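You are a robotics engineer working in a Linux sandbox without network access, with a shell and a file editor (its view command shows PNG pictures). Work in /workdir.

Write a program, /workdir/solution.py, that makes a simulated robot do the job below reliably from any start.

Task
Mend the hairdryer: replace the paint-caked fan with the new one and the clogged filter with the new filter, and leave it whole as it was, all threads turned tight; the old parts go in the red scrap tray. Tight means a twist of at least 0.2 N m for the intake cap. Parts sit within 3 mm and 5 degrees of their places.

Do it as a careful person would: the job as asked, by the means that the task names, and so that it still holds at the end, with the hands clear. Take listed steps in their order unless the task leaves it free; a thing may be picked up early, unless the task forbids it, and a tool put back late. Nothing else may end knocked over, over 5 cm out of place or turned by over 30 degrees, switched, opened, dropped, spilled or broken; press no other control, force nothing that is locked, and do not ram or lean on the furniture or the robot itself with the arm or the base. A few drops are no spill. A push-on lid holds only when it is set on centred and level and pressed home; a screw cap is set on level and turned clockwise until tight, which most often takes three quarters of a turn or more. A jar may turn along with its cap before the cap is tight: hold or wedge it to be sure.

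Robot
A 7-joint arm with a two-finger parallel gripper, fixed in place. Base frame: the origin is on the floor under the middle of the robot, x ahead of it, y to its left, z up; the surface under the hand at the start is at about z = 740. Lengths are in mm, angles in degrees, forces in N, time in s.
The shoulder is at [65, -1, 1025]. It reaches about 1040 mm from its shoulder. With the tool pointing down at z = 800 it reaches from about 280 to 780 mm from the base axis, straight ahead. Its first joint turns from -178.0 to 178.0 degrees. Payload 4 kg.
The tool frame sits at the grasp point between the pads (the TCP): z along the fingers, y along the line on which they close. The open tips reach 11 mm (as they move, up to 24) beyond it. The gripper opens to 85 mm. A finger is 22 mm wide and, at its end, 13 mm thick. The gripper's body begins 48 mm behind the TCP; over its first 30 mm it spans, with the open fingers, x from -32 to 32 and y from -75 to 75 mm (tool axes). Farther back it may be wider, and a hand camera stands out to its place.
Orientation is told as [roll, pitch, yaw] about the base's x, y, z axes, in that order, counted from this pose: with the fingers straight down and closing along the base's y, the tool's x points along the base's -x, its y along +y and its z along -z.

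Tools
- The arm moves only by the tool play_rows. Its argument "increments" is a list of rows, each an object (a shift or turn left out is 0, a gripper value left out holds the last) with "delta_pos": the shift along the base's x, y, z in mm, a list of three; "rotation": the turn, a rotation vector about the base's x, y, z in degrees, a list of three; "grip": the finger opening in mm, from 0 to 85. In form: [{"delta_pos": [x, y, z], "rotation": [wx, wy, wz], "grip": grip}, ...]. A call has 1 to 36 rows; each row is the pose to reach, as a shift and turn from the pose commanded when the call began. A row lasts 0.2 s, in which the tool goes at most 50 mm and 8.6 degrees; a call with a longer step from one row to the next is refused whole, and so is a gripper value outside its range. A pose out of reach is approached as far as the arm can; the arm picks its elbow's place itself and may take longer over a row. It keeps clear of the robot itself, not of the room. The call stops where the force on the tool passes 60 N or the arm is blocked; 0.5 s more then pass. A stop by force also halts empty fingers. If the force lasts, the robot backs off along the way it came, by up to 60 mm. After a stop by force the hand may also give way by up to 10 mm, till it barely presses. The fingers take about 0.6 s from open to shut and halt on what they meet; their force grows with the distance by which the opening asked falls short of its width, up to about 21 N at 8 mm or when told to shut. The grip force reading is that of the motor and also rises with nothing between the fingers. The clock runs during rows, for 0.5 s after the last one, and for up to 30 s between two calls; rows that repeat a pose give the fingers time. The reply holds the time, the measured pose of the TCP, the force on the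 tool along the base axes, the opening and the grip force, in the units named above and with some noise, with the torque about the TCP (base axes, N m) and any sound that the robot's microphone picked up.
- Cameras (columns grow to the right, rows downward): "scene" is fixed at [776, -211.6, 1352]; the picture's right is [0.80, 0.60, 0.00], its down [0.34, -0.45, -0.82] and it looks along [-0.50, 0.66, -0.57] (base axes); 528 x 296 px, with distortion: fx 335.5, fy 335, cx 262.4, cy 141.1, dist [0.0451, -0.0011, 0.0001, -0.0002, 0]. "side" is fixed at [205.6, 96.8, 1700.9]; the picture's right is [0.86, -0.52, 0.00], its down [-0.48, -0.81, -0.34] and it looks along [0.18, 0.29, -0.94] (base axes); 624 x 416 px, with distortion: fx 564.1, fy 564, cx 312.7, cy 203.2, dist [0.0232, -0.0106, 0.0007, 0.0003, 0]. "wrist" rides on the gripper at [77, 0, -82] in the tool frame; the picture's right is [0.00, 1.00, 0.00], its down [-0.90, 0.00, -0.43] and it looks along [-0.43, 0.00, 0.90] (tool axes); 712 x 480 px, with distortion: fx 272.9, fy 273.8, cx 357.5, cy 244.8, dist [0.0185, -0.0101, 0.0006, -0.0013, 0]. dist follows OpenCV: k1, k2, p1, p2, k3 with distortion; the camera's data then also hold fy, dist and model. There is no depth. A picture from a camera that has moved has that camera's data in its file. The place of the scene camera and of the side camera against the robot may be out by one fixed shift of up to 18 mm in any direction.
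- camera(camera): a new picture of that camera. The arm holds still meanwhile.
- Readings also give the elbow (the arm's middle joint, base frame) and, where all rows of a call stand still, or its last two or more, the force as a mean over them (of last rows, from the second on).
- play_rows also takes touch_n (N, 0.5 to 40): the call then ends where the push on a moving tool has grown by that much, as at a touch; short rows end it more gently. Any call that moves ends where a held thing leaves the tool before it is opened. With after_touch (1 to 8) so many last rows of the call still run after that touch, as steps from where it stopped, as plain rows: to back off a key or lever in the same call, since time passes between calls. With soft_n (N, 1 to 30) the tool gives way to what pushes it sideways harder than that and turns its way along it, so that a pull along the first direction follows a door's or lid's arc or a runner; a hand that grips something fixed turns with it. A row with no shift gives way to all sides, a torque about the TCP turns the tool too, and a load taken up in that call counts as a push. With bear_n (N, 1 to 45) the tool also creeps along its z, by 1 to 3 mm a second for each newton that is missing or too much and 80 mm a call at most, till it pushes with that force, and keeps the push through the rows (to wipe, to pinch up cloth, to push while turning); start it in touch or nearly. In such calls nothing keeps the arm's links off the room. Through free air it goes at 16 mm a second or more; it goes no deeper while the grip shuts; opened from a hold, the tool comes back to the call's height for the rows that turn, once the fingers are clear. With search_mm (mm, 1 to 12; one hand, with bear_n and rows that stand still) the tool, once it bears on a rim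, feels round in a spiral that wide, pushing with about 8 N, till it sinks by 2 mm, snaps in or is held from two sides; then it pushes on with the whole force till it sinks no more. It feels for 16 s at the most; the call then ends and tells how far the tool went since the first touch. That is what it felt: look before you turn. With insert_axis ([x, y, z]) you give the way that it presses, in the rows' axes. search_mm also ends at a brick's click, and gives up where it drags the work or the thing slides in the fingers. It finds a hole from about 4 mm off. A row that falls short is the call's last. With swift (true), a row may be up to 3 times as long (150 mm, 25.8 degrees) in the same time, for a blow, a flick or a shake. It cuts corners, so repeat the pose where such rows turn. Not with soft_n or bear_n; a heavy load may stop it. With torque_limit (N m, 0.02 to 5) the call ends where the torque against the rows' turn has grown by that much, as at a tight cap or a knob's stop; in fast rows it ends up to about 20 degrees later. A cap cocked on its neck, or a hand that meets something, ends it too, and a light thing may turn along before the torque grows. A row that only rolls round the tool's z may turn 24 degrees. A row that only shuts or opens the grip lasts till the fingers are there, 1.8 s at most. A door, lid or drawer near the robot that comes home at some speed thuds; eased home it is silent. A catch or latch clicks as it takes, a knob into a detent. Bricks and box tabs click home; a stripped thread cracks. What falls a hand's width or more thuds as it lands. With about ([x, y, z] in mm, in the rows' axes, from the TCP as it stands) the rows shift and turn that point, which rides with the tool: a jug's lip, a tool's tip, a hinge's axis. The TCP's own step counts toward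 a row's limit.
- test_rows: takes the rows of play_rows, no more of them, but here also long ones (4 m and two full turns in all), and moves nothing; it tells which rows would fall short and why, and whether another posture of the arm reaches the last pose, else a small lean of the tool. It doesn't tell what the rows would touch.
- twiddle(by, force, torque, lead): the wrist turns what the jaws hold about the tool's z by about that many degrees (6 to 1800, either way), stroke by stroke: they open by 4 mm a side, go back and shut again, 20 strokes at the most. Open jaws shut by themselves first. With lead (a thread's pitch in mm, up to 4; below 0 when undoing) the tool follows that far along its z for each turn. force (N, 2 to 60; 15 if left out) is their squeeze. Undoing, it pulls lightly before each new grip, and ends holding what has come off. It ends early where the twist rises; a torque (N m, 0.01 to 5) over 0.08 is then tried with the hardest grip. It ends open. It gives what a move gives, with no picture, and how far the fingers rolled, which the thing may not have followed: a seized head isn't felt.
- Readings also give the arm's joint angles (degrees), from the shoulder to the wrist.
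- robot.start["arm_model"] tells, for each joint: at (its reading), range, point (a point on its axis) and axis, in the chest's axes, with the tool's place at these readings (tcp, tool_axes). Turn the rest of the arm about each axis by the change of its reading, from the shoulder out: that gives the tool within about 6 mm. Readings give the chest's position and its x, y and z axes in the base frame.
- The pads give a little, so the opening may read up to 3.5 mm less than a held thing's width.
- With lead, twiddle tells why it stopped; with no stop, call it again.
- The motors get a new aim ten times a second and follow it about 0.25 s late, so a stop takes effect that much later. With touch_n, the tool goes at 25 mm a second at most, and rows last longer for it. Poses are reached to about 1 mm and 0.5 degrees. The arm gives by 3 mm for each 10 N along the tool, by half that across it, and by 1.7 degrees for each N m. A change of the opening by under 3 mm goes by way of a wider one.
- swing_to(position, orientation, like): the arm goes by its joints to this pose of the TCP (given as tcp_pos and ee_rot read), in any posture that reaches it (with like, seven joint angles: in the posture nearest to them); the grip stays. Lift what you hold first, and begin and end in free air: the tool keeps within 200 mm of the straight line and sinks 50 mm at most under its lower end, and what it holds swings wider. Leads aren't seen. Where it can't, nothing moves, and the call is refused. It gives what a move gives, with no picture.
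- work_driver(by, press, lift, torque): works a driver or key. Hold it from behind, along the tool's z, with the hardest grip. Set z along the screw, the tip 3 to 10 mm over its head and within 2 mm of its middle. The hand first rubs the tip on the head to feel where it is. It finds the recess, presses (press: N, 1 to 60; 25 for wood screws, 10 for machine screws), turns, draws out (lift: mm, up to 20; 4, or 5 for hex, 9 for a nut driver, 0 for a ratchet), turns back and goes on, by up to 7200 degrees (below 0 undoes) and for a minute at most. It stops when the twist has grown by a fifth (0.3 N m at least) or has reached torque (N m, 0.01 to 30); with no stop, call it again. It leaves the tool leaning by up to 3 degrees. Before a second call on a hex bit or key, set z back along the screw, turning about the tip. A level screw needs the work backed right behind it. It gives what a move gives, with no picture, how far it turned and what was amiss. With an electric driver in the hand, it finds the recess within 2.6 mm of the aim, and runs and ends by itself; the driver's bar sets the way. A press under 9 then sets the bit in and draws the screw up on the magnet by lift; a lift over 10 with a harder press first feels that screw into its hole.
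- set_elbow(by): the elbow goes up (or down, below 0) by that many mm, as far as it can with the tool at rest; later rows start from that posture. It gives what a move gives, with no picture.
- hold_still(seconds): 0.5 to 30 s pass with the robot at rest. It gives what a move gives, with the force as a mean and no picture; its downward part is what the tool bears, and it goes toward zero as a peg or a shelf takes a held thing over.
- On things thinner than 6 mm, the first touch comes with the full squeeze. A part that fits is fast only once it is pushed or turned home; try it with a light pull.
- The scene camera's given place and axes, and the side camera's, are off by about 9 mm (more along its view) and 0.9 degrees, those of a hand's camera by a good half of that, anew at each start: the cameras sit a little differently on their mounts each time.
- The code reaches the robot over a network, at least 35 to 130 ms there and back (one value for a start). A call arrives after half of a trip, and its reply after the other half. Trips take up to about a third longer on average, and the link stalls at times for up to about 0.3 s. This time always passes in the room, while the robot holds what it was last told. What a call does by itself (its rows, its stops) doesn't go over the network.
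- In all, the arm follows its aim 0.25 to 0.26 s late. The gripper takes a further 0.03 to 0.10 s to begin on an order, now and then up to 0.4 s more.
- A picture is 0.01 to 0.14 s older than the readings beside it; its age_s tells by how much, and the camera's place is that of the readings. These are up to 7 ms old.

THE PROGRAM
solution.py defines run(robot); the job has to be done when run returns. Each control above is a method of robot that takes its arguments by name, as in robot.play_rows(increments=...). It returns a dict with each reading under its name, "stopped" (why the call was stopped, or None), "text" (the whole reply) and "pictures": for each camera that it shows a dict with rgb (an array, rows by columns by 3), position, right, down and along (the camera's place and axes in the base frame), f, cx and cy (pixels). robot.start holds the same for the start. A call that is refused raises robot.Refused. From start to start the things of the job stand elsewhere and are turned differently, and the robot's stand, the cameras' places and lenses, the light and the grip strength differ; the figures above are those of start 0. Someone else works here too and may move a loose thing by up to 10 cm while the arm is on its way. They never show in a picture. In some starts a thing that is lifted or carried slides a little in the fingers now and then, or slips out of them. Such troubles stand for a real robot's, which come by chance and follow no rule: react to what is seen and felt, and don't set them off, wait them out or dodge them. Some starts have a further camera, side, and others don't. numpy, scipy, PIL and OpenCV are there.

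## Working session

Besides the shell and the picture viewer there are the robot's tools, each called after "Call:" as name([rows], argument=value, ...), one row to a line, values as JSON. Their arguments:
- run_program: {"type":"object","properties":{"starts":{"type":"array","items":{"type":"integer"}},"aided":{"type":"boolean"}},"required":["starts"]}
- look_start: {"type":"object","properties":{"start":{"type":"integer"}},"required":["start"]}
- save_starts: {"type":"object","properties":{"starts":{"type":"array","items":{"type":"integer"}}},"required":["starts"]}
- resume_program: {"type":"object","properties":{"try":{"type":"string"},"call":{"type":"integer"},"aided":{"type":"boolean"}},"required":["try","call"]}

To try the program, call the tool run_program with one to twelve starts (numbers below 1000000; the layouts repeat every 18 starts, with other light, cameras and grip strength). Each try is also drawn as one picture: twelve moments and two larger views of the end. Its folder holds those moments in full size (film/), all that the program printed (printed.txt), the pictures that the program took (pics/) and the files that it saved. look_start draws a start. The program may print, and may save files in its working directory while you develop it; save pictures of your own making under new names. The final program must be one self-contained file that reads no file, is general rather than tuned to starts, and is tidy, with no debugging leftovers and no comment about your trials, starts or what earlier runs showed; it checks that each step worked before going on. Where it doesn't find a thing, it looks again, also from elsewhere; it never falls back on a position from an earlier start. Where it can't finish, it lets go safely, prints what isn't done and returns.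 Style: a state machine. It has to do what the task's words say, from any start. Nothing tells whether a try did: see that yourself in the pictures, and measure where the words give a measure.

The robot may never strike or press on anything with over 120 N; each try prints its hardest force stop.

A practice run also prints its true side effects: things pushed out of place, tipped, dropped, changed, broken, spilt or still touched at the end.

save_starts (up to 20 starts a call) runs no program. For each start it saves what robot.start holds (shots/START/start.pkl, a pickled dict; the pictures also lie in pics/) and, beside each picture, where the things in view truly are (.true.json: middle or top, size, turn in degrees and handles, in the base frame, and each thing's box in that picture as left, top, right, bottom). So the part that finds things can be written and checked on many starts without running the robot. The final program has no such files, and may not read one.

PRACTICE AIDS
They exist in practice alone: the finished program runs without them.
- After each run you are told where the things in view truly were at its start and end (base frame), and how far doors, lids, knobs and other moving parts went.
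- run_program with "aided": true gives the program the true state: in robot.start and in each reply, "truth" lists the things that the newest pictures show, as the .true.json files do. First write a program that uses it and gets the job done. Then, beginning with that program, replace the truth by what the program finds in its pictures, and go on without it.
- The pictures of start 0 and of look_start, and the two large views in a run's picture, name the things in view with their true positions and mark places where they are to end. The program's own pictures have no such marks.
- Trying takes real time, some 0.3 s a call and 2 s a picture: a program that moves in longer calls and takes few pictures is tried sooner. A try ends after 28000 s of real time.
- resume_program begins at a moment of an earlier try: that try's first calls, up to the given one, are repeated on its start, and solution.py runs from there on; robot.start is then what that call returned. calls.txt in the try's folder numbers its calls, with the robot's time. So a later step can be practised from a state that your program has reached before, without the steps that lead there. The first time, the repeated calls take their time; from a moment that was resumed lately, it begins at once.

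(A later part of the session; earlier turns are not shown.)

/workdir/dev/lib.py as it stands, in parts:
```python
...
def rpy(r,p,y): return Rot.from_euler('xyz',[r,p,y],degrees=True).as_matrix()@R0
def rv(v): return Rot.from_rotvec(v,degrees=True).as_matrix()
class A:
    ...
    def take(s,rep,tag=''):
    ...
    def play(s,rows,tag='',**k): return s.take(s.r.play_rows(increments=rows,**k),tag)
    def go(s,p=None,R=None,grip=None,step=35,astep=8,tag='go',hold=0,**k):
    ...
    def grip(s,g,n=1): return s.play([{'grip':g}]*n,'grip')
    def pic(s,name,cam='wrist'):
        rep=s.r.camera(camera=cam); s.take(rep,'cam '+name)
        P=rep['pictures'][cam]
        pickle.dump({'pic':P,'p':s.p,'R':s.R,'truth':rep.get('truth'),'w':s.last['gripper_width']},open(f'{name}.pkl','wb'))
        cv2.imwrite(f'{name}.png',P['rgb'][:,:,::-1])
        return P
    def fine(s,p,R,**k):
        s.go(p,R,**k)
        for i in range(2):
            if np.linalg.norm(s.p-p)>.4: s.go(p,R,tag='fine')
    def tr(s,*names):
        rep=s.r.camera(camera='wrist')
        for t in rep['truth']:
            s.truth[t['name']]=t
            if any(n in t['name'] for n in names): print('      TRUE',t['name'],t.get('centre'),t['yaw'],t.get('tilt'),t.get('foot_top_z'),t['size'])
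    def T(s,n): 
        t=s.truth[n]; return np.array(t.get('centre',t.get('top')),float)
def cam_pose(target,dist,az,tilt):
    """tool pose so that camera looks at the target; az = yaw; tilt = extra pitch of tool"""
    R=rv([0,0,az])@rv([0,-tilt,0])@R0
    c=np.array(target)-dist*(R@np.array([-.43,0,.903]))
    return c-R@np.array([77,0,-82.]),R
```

```bash
cd /workdir/runs/004_start0; grep -v leaflet printed.txt | head -48 | cut -c1-170; python3 -c "
import cv2,numpy as np
cv2.imwrite('/workdir/pics/z.png',np.hstack([cv2.imread('side0.png'),cv2.imread('gripped.png')]))"
```

```text
[start] t=0.0 p=[142.1, 348.3, 1089.1] r=[0.0, 0.0, 0.0] F=[0.4, -0.1, 0.4] T=[0.03, 0.01, -0.03] w=85.2 ff=0.0 j7=103.3 stop=None
[go] t=3.0 p=[379.5, 344.6, 1001.9] r=[0.0, 0.0, 0.0] F=[-0.2, 0.4, 0.3] T=[-0.02, 0.02, 0.04] w=85.2 ff=0.1 j7=135.8 stop=None
[go] t=9.2 p=[344.9, 313.4, 962.4] r=[0.2, -45.0, 44.9] F=[-0.4, -0.8, 0.5] T=[0.03, 0.0, -0.01] w=85.2 ff=0.1 j7=75.0 stop=None
[go] t=11.8 p=[378.3, 347.7, 999.7] r=[-0.2, -0.1, 0.1] F=[-0.9, 0.8, 1.1] T=[-0.01, 0.06, 0.0] w=85.2 ff=0.0 j7=93.4 stop=None
[go] t=14.6 p=[379.7, 345.1, 970.2] r=[-0.9, 1.6, -80.0] F=[0.1, 0.3, 0.3] T=[0.02, -0.03, 0.0] w=85.2 ff=0.0 j7=24.3 stop=None
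[go] t=19.0 p=[380.3, 345.1, 970.9] r=[-0.3, -1.9, 134.7] F=[-0.6, 1.0, 1.1] T=[-0.03, 0.03, -0.03] w=85.2 ff=0.1 j7=-100.8 stop=None
[go] t=20.0 p=[378.9, 345.7, 908.6] r=[0.2, -1.9, 135.3] F=[-0.3, 0.8, 0.2] T=[-0.01, 0.0, 0.02] w=85.2 ff=0.0 j7=-101.6 stop=None
[fine] t=20.8 p=[378.9, 345.6, 910.5] r=[0.1, -1.9, 134.8] F=[0.2, -0.6, 0.7] T=[-0.01, 0.01, 0.0] w=85.2 ff=0.1 j7=-101.9 stop=None
[fine] t=21.6 p=[378.9, 345.6, 910.4] r=[0.1, -1.9, 134.8] F=[-0.3, -0.2, -0.1] T=[0.02, 0.01, -0.01] w=85.2 ff=0.1 j7=-102.0 stop=None
[grip] t=23.5 p=[379.4, 345.9, 910.7] r=[-0.3, -2.4, 135.2] F=[0.8, -0.6, 0.4] T=[0.03, -0.03, 0.02] w=57.7 ff=21.2 j7=-101.1 stop=None
     > mean force: [0.38, 0.08, 0.2]
[] t=24.6 p=[379.4, 345.9, 910.7] r=[-0.3, -2.4, 135.2] F=[1.0, -0.1, -0.3] T=[0.04, 0.01, 0.0] w=57.7 ff=21.1 j7=-101.1 stop=None
     > mean force: [0.33, -0.34, -0.17]
[turn] t=26.4 p=[378.9, 346.4, 910.5] r=[-1.1, -1.8, 165.0] F=[0.9, -1.1, 1.0] T=[-0.07, -0.04, -0.01] w=57.7 ff=21.0 j7=-76.2 stop=None
     > mean force: [0.72, -0.81, 0.02]
      TRUE intake cap [378.0, 347.0, 901.0] -15.0 1 [876.0, 926.0] [58.0, 58.0, 49.0]
      TRUE travel hairdryer [415.0, 311.0, 834.0] -44.0 1 [765.0, 902.0] [164.0, 58.0, 133.0]
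[turn] t=28.1 p=[378.6, 346.6, 910.7] r=[-1.7, -1.2, -164.8] F=[1.1, -0.8, 0.1] T=[-0.06, -0.1, 0.03] w=57.7 ff=20.5 j7=-51.4 stop=None
     > mean force: [0.57, -0.79, -0.05]
      TRUE intake cap [378.0, 347.0, 901.0] 15.0 1 [876.0, 926.0] [58.0, 58.0, 49.0]
      TRUE travel hairdryer [415.0, 311.0, 834.0] -44.0 1 [765.0, 902.0] [164.0, 58.0, 133.0]
[turn] t=29.8 p=[378.7, 346.0, 911.3] r=[-2.1, -0.3, -134.8] F=[0.1, 0.2, 2.3] T=[-0.08, 0.02, -0.01] w=57.7 ff=21.4 j7=-25.6 stop=None
     > mean force: [-0.54, -0.79, 2.71]
      TRUE intake cap [378.0, 346.0, 902.0] 45.0 2 [876.0, 927.0] [58.0, 58.0, 49.0]
      TRUE travel hairdryer [415.0, 311.0, 834.0] -44.0 2 [765.0, 902.0] [164.0, 58.0, 133.0]
[turn] t=31.5 p=[378.7, 346.0, 911.6] r=[-1.8, 0.5, -104.9] F=[-0.8, -1.1, 2.4] T=[-0.11, 0.09, -0.04] w=57.7 ff=20.4 j7=-1.1 stop=None
     > mean force: [-0.55, -0.99, 2.95]
      TRUE intake cap [378.0, 346.0, 902.0] 75.0 2 [876.0, 927.0] [58.0, 58.0, 49.0]
      TRUE travel hairdryer [415.0, 311.0, 833.0] -44.0 2 [764.0, 903.0] [164.0, 58.0, 133.0]
[turn] t=33.2 p=[378.6, 345.6, 911.8] r=[-1.0, 1.4, -75.1] F=[1.2, -2.5, 0.8] T=[-0.26, -0.14, 0.04] w=57.7 ff=20.5 j7=23.6 stop=None
     > mean force: [0.94, -1.88, 0.65]
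      TRUE intake cap [378.0, 346.0, 902.0] 105.0 2 [877.0, 928.0] [58.0, 58.0, 49.0]
      TRUE travel hairdryer [415.0, 311.0, 833.0] -44.0 2 [764.0, 903.0] [164.0, 58.0, 133.0]
[turn] t=34.9 p=[378.3, 346.4, 912.2] r=[-0.1, 1.5, -44.9] F=[1.8, -1.8, -1.3] T=[-0.15, -0.16, -0.02] w=57.7 ff=20.6 j7=49.2 stop=None
     > mean force: [1.98, -1.93, -0.1]
      TRUE intake cap [378.0, 346.0, 902.0] 135.0 2 [877.0, 928.0] [58.0, 58.0, 49.0]
      TRUE travel hairdryer [415.0, 311.0, 834.0] -44.0 2 [765.0, 902.0] [164.0, 58.0, 133.0]
[turn] t=36.6 p=[378.3, 346.5, 912.4] r=[0.6, 1.4, -14.8] F=[-0.5, -1.3, 2.7] T=[-0.17, -0.14, -0.02] w=57.7 ff=20.5 j7=75.2 stop=None
     > mean force: [0.82, -1.58, 1.98]
      TRUE intake cap [378.0, 346.0, 903.0] 165.0 2 [877.0, 928.0] [58.0, 58.0, 49.0]
      TRUE travel hairdryer [415.0, 311.0, 834.0] -44.0 2 [765.0, 902.0] [164.0, 58.0, 133.0]
[turn] t=38.3 p=[378.5, 345.5, 912.4] r=[1.4, 0.7, 15.2] F=[1.2, -0.7, 0.4] T=[-0.13, -0.09, 0.0] w=57.7 ff=20.3 j7=101.6 stop=None
     > mean force: [0.81, -1.41, 0.24]
      TRUE intake cap [378.0, 346.0, 903.0] -165.0 2 [877.0, 928.0] [58.0, 58.0, 49.0]
      TRUE travel hairdryer [415.0, 311.0, 833.0] -44.0 2 [764.0, 903.0] [164.0, 58.0, 133.0]
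[turn] t=40.0 p=[379.0, 345.8, 912.7] r=[1.5, 0.0, 45.2] F=[1.5, -2.6, 3.0] T=[-0.25, -0.14, 0.0] w=57.7 ff=20.4 j7=128.8 stop=None
     > mean force: [0.91, -2.06, 2.54]
      TRUE intake cap [379.0, 346.0, 903.0] -135.0 2 [878.0, 929.0] [58.0, 58.0, 49.0]
```

View /workdir/pics/z.png

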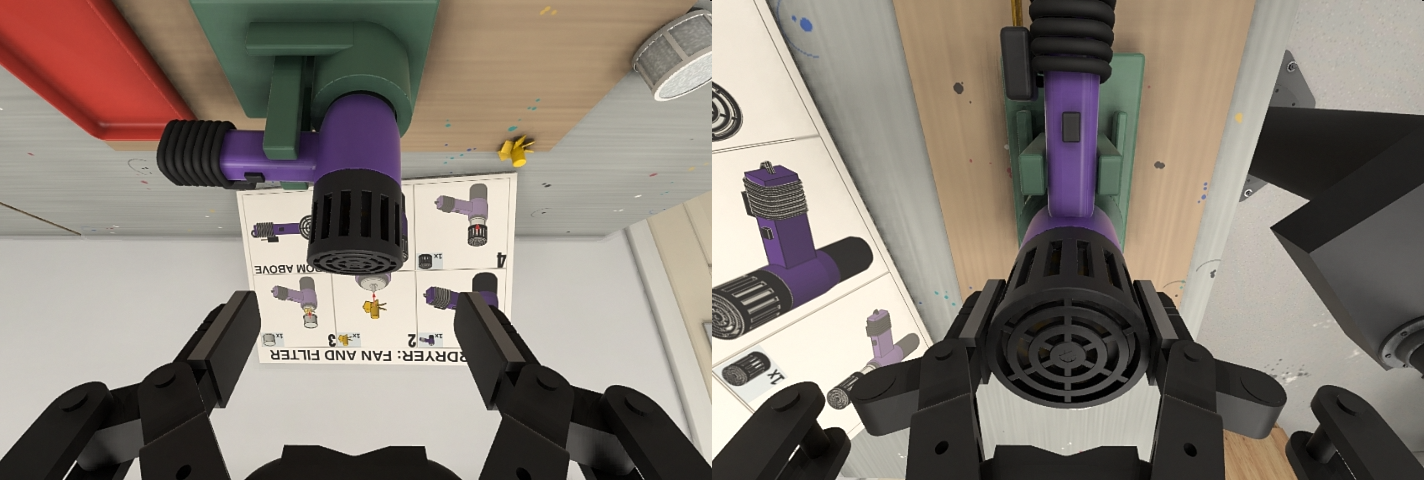

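```bash
cd /workdir; sed -i "s/if any(n in t\['name'\] for n in names)/if any(n in t['name'] for n in names) and 'leaflet' not in t['name']/" dev/lib.py; cat > dev/e3.py <<'E'
def run(robot):
    a=A(robot)
    cap=np.array([379,346,901.])
    u=np.array([1,1,0])/2**.5; v=np.array([1,-1,0])/2**.5
    tilt=rv(u*2); ax=tilt@[0,0,1]
    a.take(robot.twiddle(by=-900,lead=-3,force=20),'twiddle')
    a.tr('cap','dryer')
    a.go(a.p+ax*10,step=3); a.tr('cap','dryer','clog')
    a.go(a.p+ax*45,step=10); a.tr('cap','dryer','clog'); a.pic('capup')
E
cat dev/lib.py dev/e3.py > solution.py
```

```text
(no output)
```

Call:
resume_program(try="runs/004_start0", call=31, aided=true)

```text
start 0: the program ran to its end; ended at 78 s after 7 calls; force stops 0; side effects: td cap is still touched; picture: runs/005_start0/film.png
truly, at the start (base frame, mm): new fan middle [325.0, 561.0, 759.0], turned -1.0 degrees; new filter middle [195.0, 518.0, 762.0], turned -135.0 degrees; intake cap middle [379.0, 346.0, 901.0], turned -45.0 degrees; clogged filter middle [379.0, 346.0, 903.0], turned -45.0 degrees; red scrap tray top [536.0, 189.0, 750.0], turned -45.0 degrees; travel hairdryer middle [415.0, 310.0, 833.0], turned -45.0 degrees; iron holder middle [398.0, 327.0, 803.0], turned -45.0 degrees; repair board middle [402.0, 324.0, 743.0], turned -45.0 degrees
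truly, at the end (base frame, mm): new fan middle [325.0, 561.0, 759.0], turned -1.0 degrees; new filter middle [195.0, 518.0, 762.0], turned -135.0 degrees; intake cap middle [380.0, 343.0, 966.0], turned -105.0 degrees; clogged filter middle [379.0, 345.0, 903.0], turned -44.0 degrees; red scrap tray top [536.0, 190.0, 750.0], turned -45.0 degrees; travel hairdryer middle [416.0, 311.0, 833.0], turned -44.0 degrees; iron holder middle [398.0, 328.0, 803.0], turned -45.0 degrees; repair board middle [402.0, 324.0, 743.0], turned -45.0 degrees; scrap tray middle [536.0, 190.0, 757.0], turned -45.0 degrees; hairdryer leaflet middle [566.0, 572.0, 873.0], turned -38.0 degrees
[start] t=39.7 p=[378.6, 346.0, 912.9] r=[1.6, -0.1, 45.2] F=[-0.3, 0.1, 1.7] T=[-0.03, -0.03, -0.05] w=58.2 ff=20.5 j7=128.9 stop=None
[twiddle] t=74.5 p=[379.2, 345.2, 920.8] r=[1.2, -1.1, 75.1] F=[-0.4, -0.1, -0.6] T=[0.01, 0.03, -0.03] w=58.2 ff=20.6 j7=162.9 stop=it has come off its thread and is still held
     > fingers rolled: -390.0
     > strokes: 3
     > stopped: it has come off its thread and is still held
      TRUE intake cap [379.0, 345.0, 911.0] -105.0 2 [885.0, 936.0] [58.0, 58.0, 49.0]
      TRUE travel hairdryer [416.0, 311.0, 833.0] -44.0 2 [764.0, 903.0] [164.0, 58.0, 133.0]
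[go] t=76.0 p=[379.9, 344.5, 931.4] r=[1.2, -1.1, 75.1] F=[0.5, 0.6, 0.0] T=[0.01, 0.02, 0.0] w=58.2 ff=21.2 j7=163.7 stop=None
      TRUE intake cap [379.0, 344.0, 922.0] -105.0 2 [896.0, 947.0] [58.0, 58.0, 49.0]
      TRUE clogged filter [379.0, 345.0, 903.0] -44.0 2 [884.0, 923.0] [48.0, 48.0, 37.0]
      TRUE travel hairdryer [416.0, 311.0, 833.0] -44.0 2 [764.0, 903.0] [164.0, 58.0, 133.0]
[go] t=77.7 p=[380.2, 343.5, 976.0] r=[1.1, -1.1, 75.1] F=[0.3, 0.3, -0.2] T=[0.01, -0.03, 0.01] w=58.2 ff=20.2 j7=166.3 stop=None
      TRUE intake cap [380.0, 343.0, 966.0] -105.0 2 [941.0, 991.0] [58.0, 58.0, 49.0]
      TRUE clogged filter [379.0, 345.0, 903.0] -44.0 2 [884.0, 923.0] [48.0, 48.0, 37.0]
      TRUE travel hairdryer [416.0, 311.0, 833.0] -44.0 2 [764.0, 903.0] [164.0, 58.0, 133.0]
```

```bash
cd /workdir; cat > dev/e4.py <<'E'
def run(robot):
    a=A(robot)
    cap=np.array([379,345.5,901.])
    u=np.array([1,1,0])/2**.5; v=np.array([1,-1,0])/2**.5
    tilt=rv(u*2); ax=tilt@[0,0,1]
    park=cap-v*130-u*30
    R=rpy(0,0,0)
    a.go([park[0],park[1],976],R); a.go([park[0],park[1],792],R)
    a.go([park[0],park[1],770],R,step=2,touch_n=3); a.tr('cap')
    a.grip(85); a.go([park[0],park[1],976],R); a.tr('cap')
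    R=tilt@rpy(0,0,-45)
    a.fine(cap+ax*55,R); a.pic('filt0')
    a.fine(cap+ax*10,R); a.pic('filt1')
    a.grip(0); a.pic('filt2')
    for i in range(4):
        a.go(a.p+ax*2,R,step=1,hold=3)
    a.tr('clog','dryer','fan')
    a.go(cap+ax*65,R,step=10); a.pic('filt3')
    tray=a.T('red scrap tray')
    t=tray+u*35
    a.go([t[0],t[1],966],rpy(0,0,45)); a.go([t[0],t[1],790])
    a.go([t[0],t[1],760],step=2,touch_n=3); a.tr('clog')
    a.grip(62); a.go([t[0],t[1],966]); a.tr('clog')
    a.go(cap+ax*65,R,grip=85); a.pic('fan0')
    a.fine(cap+ax*30,R); a.pic('fan1'); a.tr('fan','dryer')
    p,R2=cam_pose(cap+[0,0,-5],130,45,45); 
    a.go(cap+ax*65,rpy(0,0,20))
    a.go(p+[0,0,20],R2); a.pic('fan_side')
    a.go(cap+ax*65,rpy(0,0,20))
    a.go(cap+ax*65,R)
E
cat dev/lib.py dev/e4.py > solution.py
```

```text
(no output)
```

Call:
resume_program(try="runs/005_start0", call=38, aided=true)

```text
start 0: the program ran to its end; ended at 131 s after 43 calls; force stops 0; side effects: none; picture: runs/006_start0/film.png
truly, at the start (base frame, mm): new fan middle [325.0, 561.0, 759.0], turned -1.0 degrees; new filter middle [195.0, 518.0, 762.0], turned -135.0 degrees; intake cap middle [379.0, 346.0, 901.0], turned -45.0 degrees; clogged filter middle [379.0, 346.0, 903.0], turned -45.0 degrees; red scrap tray top [536.0, 189.0, 750.0], turned -45.0 degrees; travel hairdryer middle [415.0, 310.0, 833.0], turned -45.0 degrees; iron holder middle [398.0, 327.0, 803.0], turned -45.0 degrees; repair board middle [402.0, 324.0, 743.0], turned -45.0 degrees
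truly, at the end (base frame, mm): new fan middle [325.0, 561.0, 759.0], turned -1.0 degrees; new filter middle [195.0, 518.0, 762.0], turned -135.0 degrees; intake cap middle [267.0, 417.0, 770.0], turned -180.0 degrees; paint-caked fan middle [380.0, 346.0, 904.0], turned -44.0 degrees; clogged filter middle [561.0, 214.0, 768.0], turned 47.0 degrees; red scrap tray top [536.0, 190.0, 750.0], turned -45.0 degrees; travel hairdryer middle [416.0, 311.0, 833.0], turned -44.0 degrees; iron holder middle [398.0, 328.0, 803.0], turned -45.0 degrees; repair board middle [402.0, 324.0, 743.0], turned -45.0 degrees; scrap tray middle [536.0, 190.0, 757.0], turned -45.0 degrees; hairdryer leaflet middle [566.0, 572.0, 873.0], turned -38.0 degrees
o] t=107.7 p=[561.1, 215.9, 967.1] r=[-0.2, -0.1, 45.2] F=[1.2, 0.0, -0.8] T=[-0.02, -0.02, 0.02] w=48.6 ff=21.0 j7=169.5 stop=None
[go] t=109.5 p=[560.0, 212.9, 788.5] r=[-0.3, -0.2, 45.2] F=[0.6, 0.4, -0.3] T=[0.0, 0.02, 0.02] w=48.6 ff=21.2 j7=160.8 stop=None
[go] t=111.8 p=[560.9, 213.7, 776.8] r=[-0.2, -0.1, 45.1] F=[-0.5, 0.3, 0.3] T=[0.02, -0.01, 0.01] w=48.6 ff=20.3 j7=160.4 stop=stopped in row 8: the force on the tool changed by as much as was asked; the commanded pose now lies on the row's line, as far along as the tool got
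     > stopped in row 8: the force on the tool changed by as much as was asked; the commanded pose now lies on the row's line, as far along as the tool got
      TRUE clogged filter [561.0, 214.0, 769.0] 47.0 0 [750.0, 787.0] [48.0, 48.0, 37.0]
[grip] t=112.9 p=[560.9, 213.7, 776.8] r=[-0.2, -0.1, 45.1] F=[0.0, 0.4, 0.4] T=[0.02, 0.0, 0.03] w=62.7 ff=0.1 j7=160.4 stop=None
     > mean force: [-0.28, -0.16, 0.23]
[go] t=114.8 p=[560.1, 215.8, 965.8] r=[-0.2, -0.2, 45.1] F=[-0.5, 0.1, -0.2] T=[-0.01, 0.02, 0.03] w=62.7 ff=0.1 j7=169.3 stop=None
      TRUE clogged filter [561.0, 214.0, 768.0] 47.0 0 [750.0, 787.0] [48.0, 48.0, 37.0]
[go] t=117.9 p=[381.1, 343.6, 965.3] r=[0.4, 1.7, -44.9] F=[0.2, -0.6, 0.5] T=[0.04, -0.01, -0.02] w=84.9 ff=0.0 j7=65.5 stop=None
[go] t=118.8 p=[380.0, 345.4, 932.0] r=[-0.1, 2.4, -44.8] F=[0.4, 0.1, 0.7] T=[-0.02, 0.01, -0.02] w=84.9 ff=0.1 j7=64.5 stop=None
[fine] t=119.7 p=[379.1, 344.4, 931.2] r=[-0.1, 1.9, -45.3] F=[-0.2, 0.1, 0.1] T=[-0.01, 0.0, -0.01] w=84.9 ff=0.0 j7=63.6 stop=None
[fine] t=120.5 p=[379.1, 344.6, 931.4] r=[-0.1, 1.9, -44.8] F=[-0.4, 0.0, -0.3] T=[0.02, -0.02, -0.03] w=84.9 ff=0.0 j7=64.0 stop=None
      TRUE new fan [325.0, 561.0, 759.0] -1.0 0 [746.0, 772.0] [38.0, 39.0, 26.0]
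      TRUE paint-caked fan [380.0, 346.0, 904.0] -44.0 2 [890.0, 917.0] [38.0, 39.0, 26.0]
      TRUE travel hairdryer [416.0, 311.0, 833.0] -44.0 2 [764.0, 903.0] [164.0, 58.0, 133.0]
[go] t=123.2 p=[380.8, 344.4, 965.0] r=[0.0, 0.2, 19.9] F=[0.3, 1.0, 0.2] T=[-0.04, 0.02, 0.01] w=84.9 ff=0.0 j7=119.4 stop=None
[go] t=125.9 p=[371.5, 337.9, 956.3] r=[0.4, -45.2, 44.7] F=[0.0, 0.1, 0.0] T=[0.0, -0.01, -0.06] w=84.9 ff=0.0 j7=61.5 stop=None
[go] t=128.9 p=[381.0, 344.4, 966.5] r=[-0.1, 0.1, 20.4] F=[-0.6, 0.6, -0.5] T=[-0.03, -0.02, -0.02] w=84.9 ff=0.1 j7=123.8 stop=None
[go] t=131.3 p=[380.7, 343.8, 965.5] r=[-0.1, 1.9, -45.3] F=[0.0, 0.0, -0.4] T=[-0.03, -0.01, 0.02] w=84.9 ff=0.1 j7=69.2 stop=None
```

```bash
cd /workdir/runs/006_start0; head -34 printed.txt | cut -c1-150; cat > /workdir/dev/mont.py <<'E'
import cv2,numpy as np,sys
# mont.py cols [crop x0,y0,x1,y1,scale] files
a=sys.argv[1:]; cols=int(a.pop(0)); crop=None
if ',' in a[0]: crop=[float(x) for x in a.pop(0).split(',')]
ims=[]
for f in a:
    im=cv2.imread(f)
    if crop:
        x0,y0,x1,y1=map(int,crop[:4]); im=cv2.resize(im[y0:y1,x0:x1],None,fx=crop[4],fy=crop[4],interpolation=cv2.INTER_CUBIC if crop[4]>1 else cv2.INTER_AREA)
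    if ims and im.shape!=ims[0].shape: im=cv2.resize(im,ims[0].shape[1::-1])
    cv2.putText(im,'/'.join(f.split('/')[-3:]).replace('runs/','').replace('pics/','')[:-4],(3,14),0,.45,(0,0,255),1); ims.append(im)
while len(ims)%cols: ims.append(ims[0]*0)
cv2.imwrite('/workdir/pics/z.png',np.vstack([np.hstack(ims[i:i+cols]) for i in range(0,len(ims),cols)]))
E
python3 /workdir/dev/mont.py 3 230,160,490,420,2 filt0.png filt2.png filt3.png fan0.png fan1.png fan_side.png
```

```text
[start] t=77.9 p=[379.8, 343.7, 976.2] r=[1.1, -1.1, 75.1] F=[-0.4, 0.0, -1.1] T=[-0.04, -0.01, -0.03] w=58.2 ff=20.4 j7=166.3 stop=None
[go] t=80.5 p=[266.2, 416.1, 977.0] r=[0.1, 0.1, 0.0] F=[-0.4, -0.1, -0.5] T=[0.01, 0.03, -0.03] w=58.2 ff=20.6 j7=86.4 stop=None
[go] t=82.3 p=[264.5, 415.9, 790.6] r=[0.1, 0.0, 0.1] F=[0.6, 0.9, -0.3] T=[0.03, -0.01, -0.01] w=58.2 ff=21.0 j7=74.2 stop=None
[go] t=84.5 p=[268.2, 416.7, 780.6] r=[0.1, -0.1, 0.1] F=[0.1, 0.2, 1.0] T=[-0.06, 0.01, 0.0] w=58.2 ff=20.6 j7=74.0 stop=stopped in row 8: the force 
     > stopped in row 8: the force on the tool changed by as much as was asked; the commanded pose now lies on the row's line, as far along as the too
      TRUE intake cap [267.0, 417.0, 770.0] -180.0 0 [746.0, 795.0] [58.0, 58.0, 49.0]
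[grip] t=85.6 p=[268.2, 416.7, 780.6] r=[0.1, -0.1, 0.1] F=[0.9, 0.8, -0.2] T=[-0.03, 0.0, -0.03] w=85.2 ff=0.0 j7=74.0 stop=None
     > mean force: [0.03, -0.24, 0.23]
[go] t=87.4 p=[263.8, 415.8, 977.8] r=[0.2, -0.1, 0.1] F=[0.3, -0.2, 0.6] T=[0.02, 0.01, 0.01] w=85.2 ff=0.1 j7=86.7 stop=None
      TRUE intake cap [267.0, 417.0, 770.0] -180.0 0 [746.0, 795.0] [58.0, 58.0, 49.0]
[go] t=89.3 p=[379.9, 343.2, 955.0] r=[-0.5, 2.1, -45.3] F=[0.2, 0.4, -0.4] T=[0.02, 0.03, -0.01] w=85.2 ff=0.0 j7=64.7 stop=None
[fine] t=90.1 p=[380.6, 345.3, 956.1] r=[0.0, 1.9, -45.1] F=[0.5, 0.5, 0.6] T=[-0.02, -0.01, 0.02] w=85.2 ff=0.1 j7=64.6 stop=None
[fine] t=90.9 p=[381.4, 344.5, 955.0] r=[0.0, 1.9, -44.6] F=[0.1, 0.2, -0.5] T=[0.03, 0.0, -0.01] w=85.2 ff=0.1 j7=65.1 stop=None
[go] t=92.0 p=[379.1, 344.9, 910.7] r=[0.1, 2.4, -45.1] F=[-1.2, -0.1, -0.5] T=[0.03, -0.05, 0.04] w=85.2 ff=0.1 j7=62.6 stop=None
[fine] t=92.8 p=[379.0, 344.9, 911.1] r=[0.1, 1.9, -45.1] F=[0.0, 0.5, -0.1] T=[0.0, 0.0, 0.03] w=85.2 ff=0.0 j7=62.3 stop=None
[fine] t=93.7 p=[379.8, 345.6, 911.3] r=[0.1, 1.9, -45.1] F=[-0.1, 0.0, 0.0] T=[-0.01, -0.02, 0.02] w=85.2 ff=0.1 j7=62.3 stop=None
[grip] t=95.5 p=[379.3, 346.0, 911.3] r=[0.1, 1.9, -45.1] F=[1.0, 0.5, -0.4] T=[0.0, -0.02, 0.02] w=48.6 ff=20.5 j7=62.3 stop=None
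     > mean force: [0.0, -0.02, 0.0]
[go] t=97.4 p=[379.4, 345.9, 913.6] r=[0.1, 1.9, -45.1] F=[-0.3, -0.5, 0.5] T=[-0.03, -0.02, -0.01] w=48.6 ff=20.8 j7=62.4 stop=None
     > mean force: [0.37, 0.24, 0.03]
[go] t=99.2 p=[380.2, 345.8, 915.1] r=[-0.4, 2.0, -44.6] F=[0.3, -0.5, -0.1] T=[-0.02, 0.03, -0.01] w=48.6 ff=20.5 j7=63.2 stop=None
     > mean force: [0.19, 0.14, -0.12]
[go] t=101.0 p=[380.0, 345.7, 916.8] r=[0.0, 1.9, -45.1] F=[0.6, -0.3, 0.1] T=[0.0, 0.0, 0.01] w=48.6 ff=20.0 j7=62.7 stop=None
     > mean force: [0.01, -0.21, 0.0]
[go] t=102.8 p=[380.0, 345.9, 919.9] r=[0.0, 1.9, -45.1] F=[1.0, 0.7, -0.4] T=[-0.01, 0.02, 0.01] w=48.6 ff=20.7 j7=62.8 stop=None
     > mean force: [-0.17, 0.18, -0.09]
      TRUE new fan [325.0, 561.0, 759.0] -1.0 0 [746.0, 772.0] [38.0, 39.0, 26.0]
      TRUE clogged filter [380.0, 346.0, 912.0] -43.0 2 [892.0, 931.0] [48.0, 48.0, 37.0]
      TRUE travel hairdryer [416.0, 311.0, 833.0] -44.0 2 [764.0, 903.0] [164.0, 58.0, 133.0]
[go] t=104.5 p=[380.6, 344.2, 965.4] r=[0.2, 2.4, -45.1] F=[0.1, 0.0, -0.3] T=[0.0, -0.02, -0.02] w=48.6 ff=20.9 j7=65.6 stop=None
[go] t=107.7 p=[561.1, 215.9, 967.1] r=[-0.2, -0.1, 45.2] F=[1.2, 0.0, -0.8] T=[-0.02, -0.02, 0.02] w=48.6 ff=21.0 j7=169.5 stop=None
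[go] t=109.5 p=[560.0, 212.9, 788.5] r=[-0.3, -0.2, 45.2] F=[0.6, 0.4, -0.3] T=[0.0, 0.02, 0.02] w=48.6 ff=21.2 j7=160.8 stop=None
[go] t=111.8 p=[560.9, 213.7, 776.8] r=[-0.2, -0.1, 45.1] F=[-0.5, 0.3, 0.3] T=[0.02, -0.01, 0.01] w=48.6 ff=20.3 j7=160.4 stop=stopped in row 8: the 
     > stopped in row 8: the force on the tool changed by as much as was asked; the commanded pose now lies on the row's line, as far along as the too
```

View /workdir/pics/z.png

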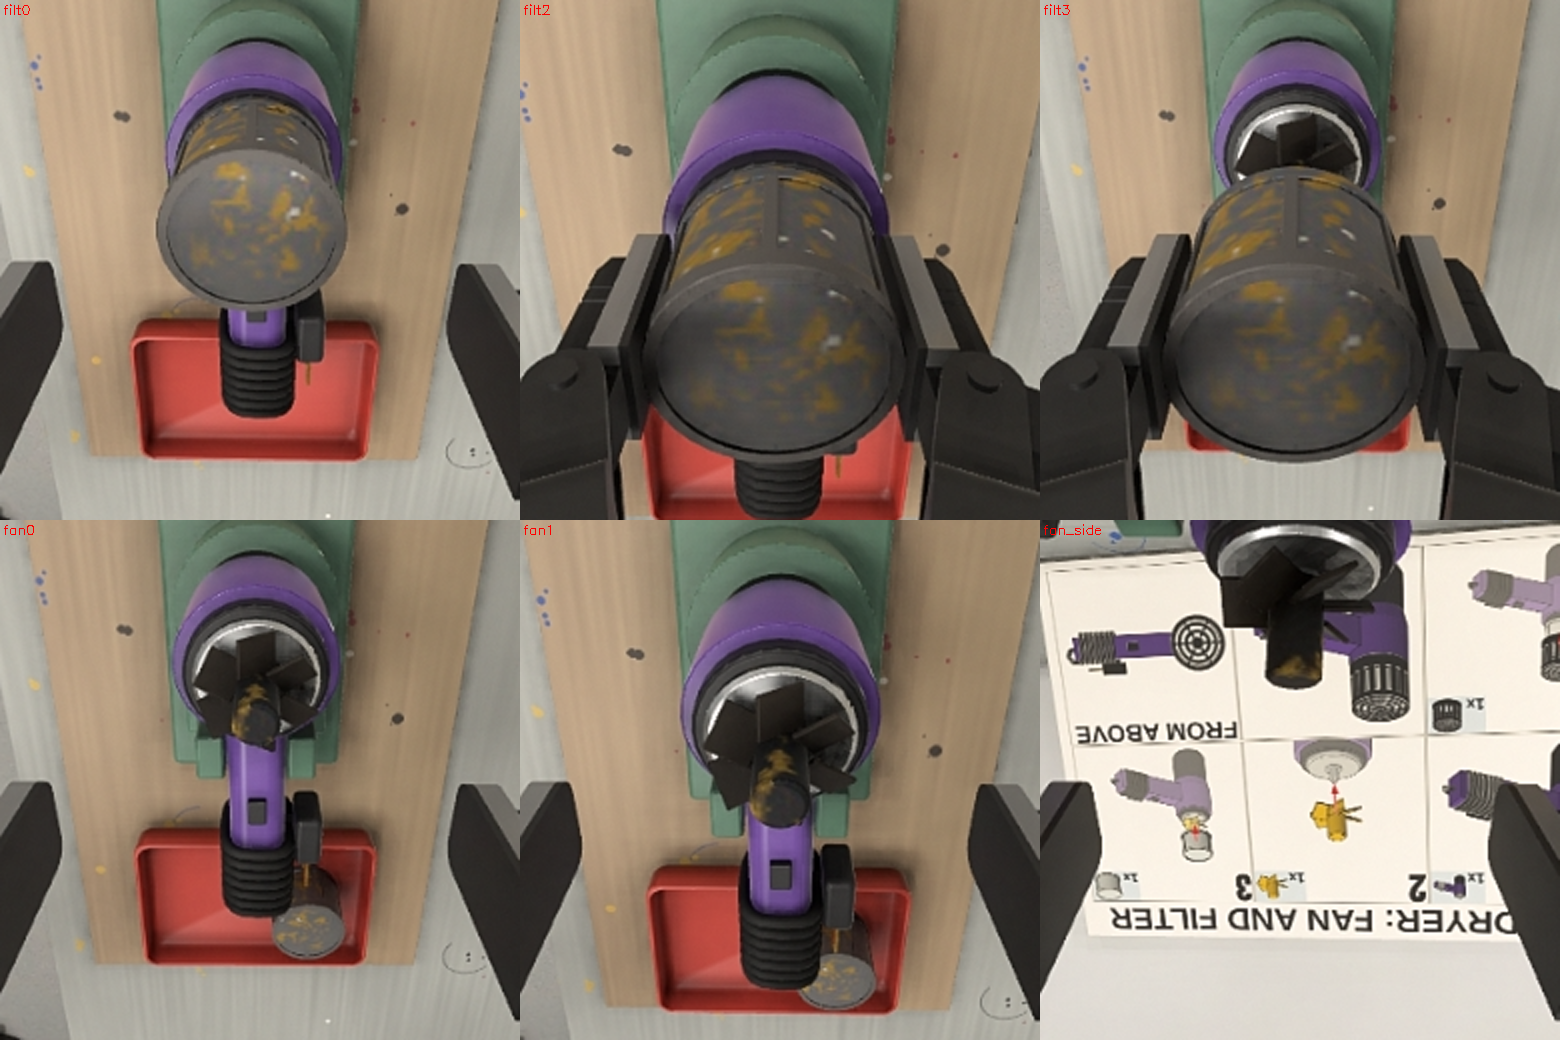

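```bash
cd /workdir; cat > dev/e5.py <<'E'
def run(robot):
    a=A(robot)
    fan=np.array([379.6,345.6,903.7])
    u=np.array([1,1,0])/2**.5; v=np.array([1,-1,0])/2**.5
    tilt=rv(u*2); ax=tilt@[0,0,1]
    R=tilt@rpy(0,0,-45)
    a.grip(30)
    a.fine(fan+ax*25,R); a.pic('f0')
    a.grip(0); a.pic('f1')
    for i in range(12):
        a.play([{'delta_pos':(ax*1).tolist()}]*4,'pull')
        if i%3==2: a.tr('caked','dryer','holder')
    a.go(fan+ax*65,R,step=5); a.pic('f2');a.tr('caked','dryer','holder')
    tray=np.array([536,190,750.])
    t=tray-u*35
    a.go([t[0],t[1],966],rpy(0,0,45)); a.go([t[0],t[1],800])
    a.go([t[0],t[1],770],step=2,touch_n=3); a.tr('caked')
    a.grip(30); a.go([t[0],t[1],966]); a.tr('caked')
    a.go(fan+ax*65,R,grip=85); a.pic('s0')
    a.fine(fan+ax*10,R); a.pic('s1'); a.tr('dryer')
    a.fine(fan+ax*10,tilt@rpy(0,0,30)); a.pic('s2')
    p,R2=cam_pose(fan+[0,0,-10],100,45,30); 
    a.go(fan+ax*65,rpy(0,0,20))
    a.go(p+[0,0,20],R2); a.pic('s3')
    a.go(fan+ax*65,rpy(0,0,20))
    a.go(fan+ax*65,R)
E
cat dev/lib.py dev/e5.py > solution.py
```

```text
(no output)
```

Call:
resume_program(try="runs/006_start0", call=81, aided=true)

```text
start 0: the program ran to its end; ended at 186 s after 49 calls; force stops 0; side effects: none; picture: runs/007_start0/film.png
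truly, at the start (base frame, mm): new fan middle [325.0, 561.0, 759.0], turned -1.0 degrees; new filter middle [195.0, 518.0, 762.0], turned -135.0 degrees; intake cap middle [379.0, 346.0, 901.0], turned -45.0 degrees; clogged filter middle [379.0, 346.0, 903.0], turned -45.0 degrees; red scrap tray top [536.0, 189.0, 750.0], turned -45.0 degrees; travel hairdryer middle [415.0, 310.0, 833.0], turned -45.0 degrees; iron holder middle [398.0, 327.0, 803.0], turned -45.0 degrees; repair board middle [402.0, 324.0, 743.0], turned -45.0 degrees
truly, at the end (base frame, mm): new fan middle [325.0, 561.0, 759.0], turned -1.0 degrees; new filter middle [195.0, 518.0, 762.0], turned -135.0 degrees; intake cap middle [267.0, 417.0, 770.0], turned -180.0 degrees; paint-caked fan middle [511.0, 165.0, 763.0], turned 46.0 degrees; clogged filter middle [561.0, 213.0, 768.0], turned 47.0 degrees; red scrap tray top [536.0, 190.0, 750.0], turned -45.0 degrees; travel hairdryer middle [415.0, 311.0, 833.0], turned -45.0 degrees; iron holder middle [398.0, 328.0, 803.0], turned -45.0 degrees; repair board middle [402.0, 324.0, 743.0], turned -45.0 degrees; scrap tray middle [536.0, 190.0, 757.0], turned -45.0 degrees; hairdryer leaflet middle [566.0, 572.0, 873.0], turned -38.0 degrees
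03, 0.02] w=13.9 ff=21.1 j7=160.3 stop=None
[go] t=165.3 p=[511.0, 165.1, 788.6] r=[-0.2, 0.0, 45.1] F=[-0.8, 0.5, -0.2] T=[-0.01, 0.0, -0.01] w=13.9 ff=20.8 j7=159.7 stop=stopped in row 8: the force on the tool changed by as much as was asked; the commanded pose now lies on the row's line, as far along as the tool got
     > stopped in row 8: the force on the tool changed by as much as was asked; the commanded pose now lies on the row's line, as far along as the tool got
      TRUE paint-caked fan [511.0, 165.0, 763.0] 46.0 0 [750.0, 776.0] [38.0, 39.0, 26.0]
[grip] t=166.4 p=[511.1, 165.1, 788.6] r=[-0.2, 0.0, 45.1] F=[0.6, -0.1, 0.8] T=[0.01, -0.01, -0.02] w=30.0 ff=0.0 j7=159.7 stop=None
     > mean force: [0.26, -0.26, 0.02]
[go] t=169.0 p=[511.2, 165.2, 966.7] r=[-0.2, 0.0, 45.1] F=[-0.5, 0.8, 0.4] T=[0.0, 0.02, 0.0] w=29.5 ff=0.0 j7=170.9 stop=None
      TRUE paint-caked fan [511.0, 165.0, 763.0] 46.0 0 [750.0, 776.0] [38.0, 39.0, 26.0]
[go] t=172.1 p=[380.4, 344.6, 968.9] r=[0.1, 1.9, -45.1] F=[-0.1, -0.1, -0.4] T=[-0.01, 0.01, 0.0] w=85.2 ff=0.1 j7=69.5 stop=None
[go] t=173.2 p=[379.9, 344.9, 913.9] r=[0.0, 1.9, -45.0] F=[-0.4, 0.0, 0.0] T=[-0.03, -0.04, 0.0] w=85.2 ff=0.1 j7=67.1 stop=None
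[fine] t=174.0 p=[379.8, 344.6, 913.9] r=[0.1, 1.9, -45.1] F=[-0.1, -0.3, 0.0] T=[-0.03, 0.0, -0.02] w=85.2 ff=0.1 j7=67.1 stop=None
[fine] t=174.8 p=[380.1, 345.7, 913.0] r=[0.2, 2.4, -45.1] F=[-0.1, -0.8, -0.1] T=[0.01, 0.02, -0.03] w=85.2 ff=0.1 j7=67.3 stop=None
      TRUE travel hairdryer [415.0, 311.0, 833.0] -45.0 2 [764.0, 903.0] [164.0, 58.0, 133.0]
[go] t=177.7 p=[380.1, 345.8, 913.0] r=[1.8, 0.3, 30.2] F=[-0.9, 0.1, 0.2] T=[0.0, 0.0, -0.04] w=85.2 ff=0.1 j7=129.8 stop=None
[fine] t=178.5 p=[380.9, 344.9, 913.9] r=[1.9, 0.3, 30.1] F=[0.1, -1.1, -0.2] T=[0.01, 0.0, -0.01] w=85.2 ff=0.0 j7=129.9 stop=None
[fine] t=179.3 p=[379.4, 345.6, 912.9] r=[1.8, 0.8, 30.1] F=[-0.4, 0.3, -0.5] T=[0.02, -0.02, -0.01] w=85.2 ff=0.1 j7=129.9 stop=None
[go] t=180.5 p=[382.2, 344.0, 968.7] r=[0.3, 0.0, 19.7] F=[-0.1, 0.5, 0.4] T=[-0.02, -0.02, -0.01] w=85.2 ff=0.1 j7=123.5 stop=None
[go] t=182.3 p=[396.0, 363.5, 939.0] r=[-0.3, -30.1, 44.9] F=[0.1, -0.1, -1.0] T=[-0.01, -0.03, -0.04] w=85.2 ff=0.2 j7=116.7 stop=None
[go] t=184.0 p=[381.2, 343.9, 967.5] r=[0.1, 0.2, 20.0] F=[0.2, -0.2, 0.3] T=[-0.02, -0.02, -0.01] w=85.2 ff=0.2 j7=123.5 stop=None
[go] t=186.4 p=[380.5, 344.7, 968.4] r=[0.2, 2.1, -45.0] F=[0.0, 0.7, 0.8] T=[0.01, 0.0, 0.0] w=85.2 ff=0.1 j7=69.5 stop=None
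```

```bash
cd /workdir/runs/007_start0; head -50 printed.txt | cut -c1-130; python3 /workdir/dev/mont.py 3 230,160,490,420,2 f0.png f1.png f2.png s1.png s2.png s3.png
```

```text
[start] t=134.0 p=[381.3, 343.8, 965.7] r=[0.0, 2.0, -45.4] F=[-0.5, 0.8, 0.9] T=[-0.04, -0.05, -0.01] w=85.2 ff=0.1 j7=68.7 stop=
[grip] t=135.2 p=[381.6, 343.5, 965.8] r=[0.0, 2.0, -45.3] F=[-0.4, -0.8, 0.5] T=[0.03, 0.03, 0.01] w=29.6 ff=0.1 j7=68.8 stop=Non
     > mean force: [0.22, 0.02, -0.13]
[go] t=136.2 p=[379.6, 342.4, 928.1] r=[-0.2, 2.0, -44.8] F=[0.4, 0.2, -1.1] T=[0.03, 0.04, 0.0] w=29.6 ff=0.1 j7=67.5 stop=None
[fine] t=137.0 p=[380.5, 346.4, 929.0] r=[-0.2, 2.1, -44.9] F=[0.6, 0.5, 0.0] T=[0.02, 0.0, 0.03] w=29.6 ff=0.1 j7=67.4 stop=None
[fine] t=137.8 p=[380.0, 344.9, 929.3] r=[0.4, 2.0, -45.3] F=[-0.6, 0.4, -0.9] T=[0.03, 0.03, -0.01] w=29.6 ff=0.0 j7=66.9 stop=No
[grip] t=139.1 p=[380.1, 345.0, 929.4] r=[0.4, 2.0, -45.3] F=[-0.2, 0.2, -0.2] T=[0.01, 0.02, 0.0] w=13.9 ff=21.0 j7=66.9 stop=Non
     > mean force: [0.27, 0.22, -0.01]
[pull] t=140.7 p=[380.1, 345.0, 929.4] r=[0.4, 2.0, -45.3] F=[-0.2, -0.2, 0.4] T=[0.0, 0.01, -0.02] w=13.9 ff=21.2 j7=66.9 stop=No
     > mean force: [0.14, 0.32, 0.16]
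[pull] t=142.1 p=[379.4, 345.7, 930.3] r=[0.4, 1.9, -45.3] F=[0.6, -0.7, -0.5] T=[-0.03, 0.0, 0.0] w=13.9 ff=20.7 j7=66.8 stop=Non
     > mean force: [0.44, -0.29, -0.2]
[pull] t=143.5 p=[380.3, 346.1, 931.4] r=[0.4, 1.9, -45.3] F=[0.0, 0.3, -0.5] T=[0.0, 0.01, -0.02] w=13.9 ff=21.1 j7=66.9 stop=Non
     > mean force: [0.26, -0.21, 0.04]
      TRUE paint-caked fan [380.0, 347.0, 906.0] -45.0 2 [892.0, 920.0] [38.0, 39.0, 26.0]
      TRUE travel hairdryer [415.0, 311.0, 833.0] -45.0 2 [764.0, 903.0] [164.0, 58.0, 133.0]
      TRUE iron holder [398.0, 328.0, 803.0] -45.0 0 [746.0, 860.0] [160.0, 100.0, 114.0]
[pull] t=145.0 p=[380.2, 345.9, 932.6] r=[0.4, 1.9, -45.3] F=[-0.6, -0.9, 0.7] T=[-0.02, 0.05, 0.06] w=13.9 ff=20.9 j7=66.9 stop=N
     > mean force: [0.34, -0.33, 0.07]
[pull] t=146.4 p=[380.2, 345.6, 933.9] r=[0.4, 1.9, -45.3] F=[0.7, -1.2, -1.2] T=[-0.04, 0.03, 0.01] w=13.9 ff=20.5 j7=67.0 stop=N
     > mean force: [0.22, -0.42, -0.04]
[pull] t=147.8 p=[380.3, 345.8, 934.8] r=[0.4, 1.9, -45.3] F=[0.7, -0.4, -0.1] T=[-0.02, -0.01, -0.01] w=13.9 ff=20.4 j7=67.1 stop
     > mean force: [0.17, -0.02, -0.23]
      TRUE paint-caked fan [380.0, 347.0, 909.0] -45.0 2 [895.0, 923.0] [38.0, 39.0, 26.0]
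      TRUE travel hairdryer [415.0, 311.0, 833.0] -45.0 2 [764.0, 903.0] [164.0, 58.0, 133.0]
      TRUE iron holder [398.0, 328.0, 803.0] -45.0 0 [746.0, 860.0] [160.0, 100.0, 114.0]
[pull] t=149.3 p=[380.2, 345.8, 935.7] r=[0.4, 1.9, -45.3] F=[0.7, -0.7, 0.7] T=[0.01, -0.02, -0.03] w=13.9 ff=21.4 j7=67.1 stop=N
     > mean force: [0.01, 0.05, -0.27]
[pull] t=150.7 p=[380.5, 345.6, 936.8] r=[0.4, 2.0, -45.3] F=[-0.3, 0.2, 0.7] T=[0.01, -0.02, -0.02] w=13.9 ff=21.2 j7=67.2 stop=N
     > mean force: [0.12, -0.3, 0.02]
[pull] t=152.1 p=[380.1, 345.7, 938.7] r=[0.4, 2.0, -45.3] F=[0.1, 0.0, -0.4] T=[0.02, 0.0, -0.01] w=13.9 ff=20.5 j7=67.3 stop=Non
     > mean force: [0.25, 0.09, -0.19]
      TRUE paint-caked fan [380.0, 347.0, 913.0] -45.0 2 [899.0, 927.0] [38.0, 39.0, 26.0]
      TRUE travel hairdryer [415.0, 311.0, 833.0] -45.0 2 [764.0, 903.0] [164.0, 58.0, 133.0]
      TRUE iron holder [398.0, 328.0, 803.0] -45.0 0 [746.0, 860.0] [160.0, 100.0, 114.0]
[pull] t=153.6 p=[379.3, 345.0, 939.8] r=[0.4, 2.0, -45.3] F=[-0.4, 0.0, -0.5] T=[-0.01, 0.02, -0.01] w=13.9 ff=20.9 j7=67.3 stop=
     > mean force: [-0.21, -0.06, -0.08]
[pull] t=155.0 p=[380.2, 345.8, 940.5] r=[0.4, 2.0, -45.3] F=[-1.2, -0.8, 0.2] T=[0.02, 0.04, 0.03] w=13.9 ff=20.6 j7=67.4 stop=No
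     > mean force: [-0.1, -0.1, 0.07]
[pull] t=156.4 p=[379.3, 345.3, 941.5] r=[0.4, 2.0, -45.3] F=[-0.4, 0.5, 0.2] T=[0.01, 0.0, -0.04] w=13.9 ff=21.3 j7=67.4 stop=Non
     > mean force: [-0.02, 0.0, 0.12]
      TRUE paint-caked fan [379.0, 346.0, 916.0] -45.0 2 [902.0, 930.0] [38.0, 39.0, 26.0]
      TRUE travel hairdryer [415.0, 311.0, 833.0] -45.0 2 [764.0, 903.0] [164.0, 58.0, 133.0]
      TRUE iron holder [398.0, 328.0, 803.0] -45.0 0 [746.0, 860.0] [160.0, 100.0, 114.0]
[go] t=158.3 p=[381.7, 343.9, 968.0] r=[0.0, 2.0, -44.9] F=[0.4, -1.2, 0.2] T=[-0.04, 0.0, 0.0] w=13.9 ff=21.1 j7=69.4 stop=None
      TRUE paint-caked fan [381.0, 345.0, 943.0] -44.0 2 [929.0, 957.0] [38.0, 39.0, 26.0]
      TRUE travel hairdryer [415.0, 311.0, 833.0] -45.0 2 [764.0, 903.0] [164.0, 58.0, 133.0]
      TRUE iron holder [398.0, 328.0, 803.0] -45.0 0 [746.0, 860.0] [160.0, 100.0, 114.0]
[go] t=161.6 p=[511.7, 165.9, 965.7] r=[-0.1, 0.0, 44.6] F=[0.5, 0.0, -1.2] T=[0.0, 0.0, 0.01] w=13.9 ff=21.0 j7=169.7 stop=None
[go] t=163.2 p=[510.3, 165.6, 799.8] r=[-0.2, 0.0, 45.1] F=[0.3, 1.0, 0.7] T=[-0.01, 0.03, 0.02] w=13.9 ff=21.1 j7=160.3 stop=None
```

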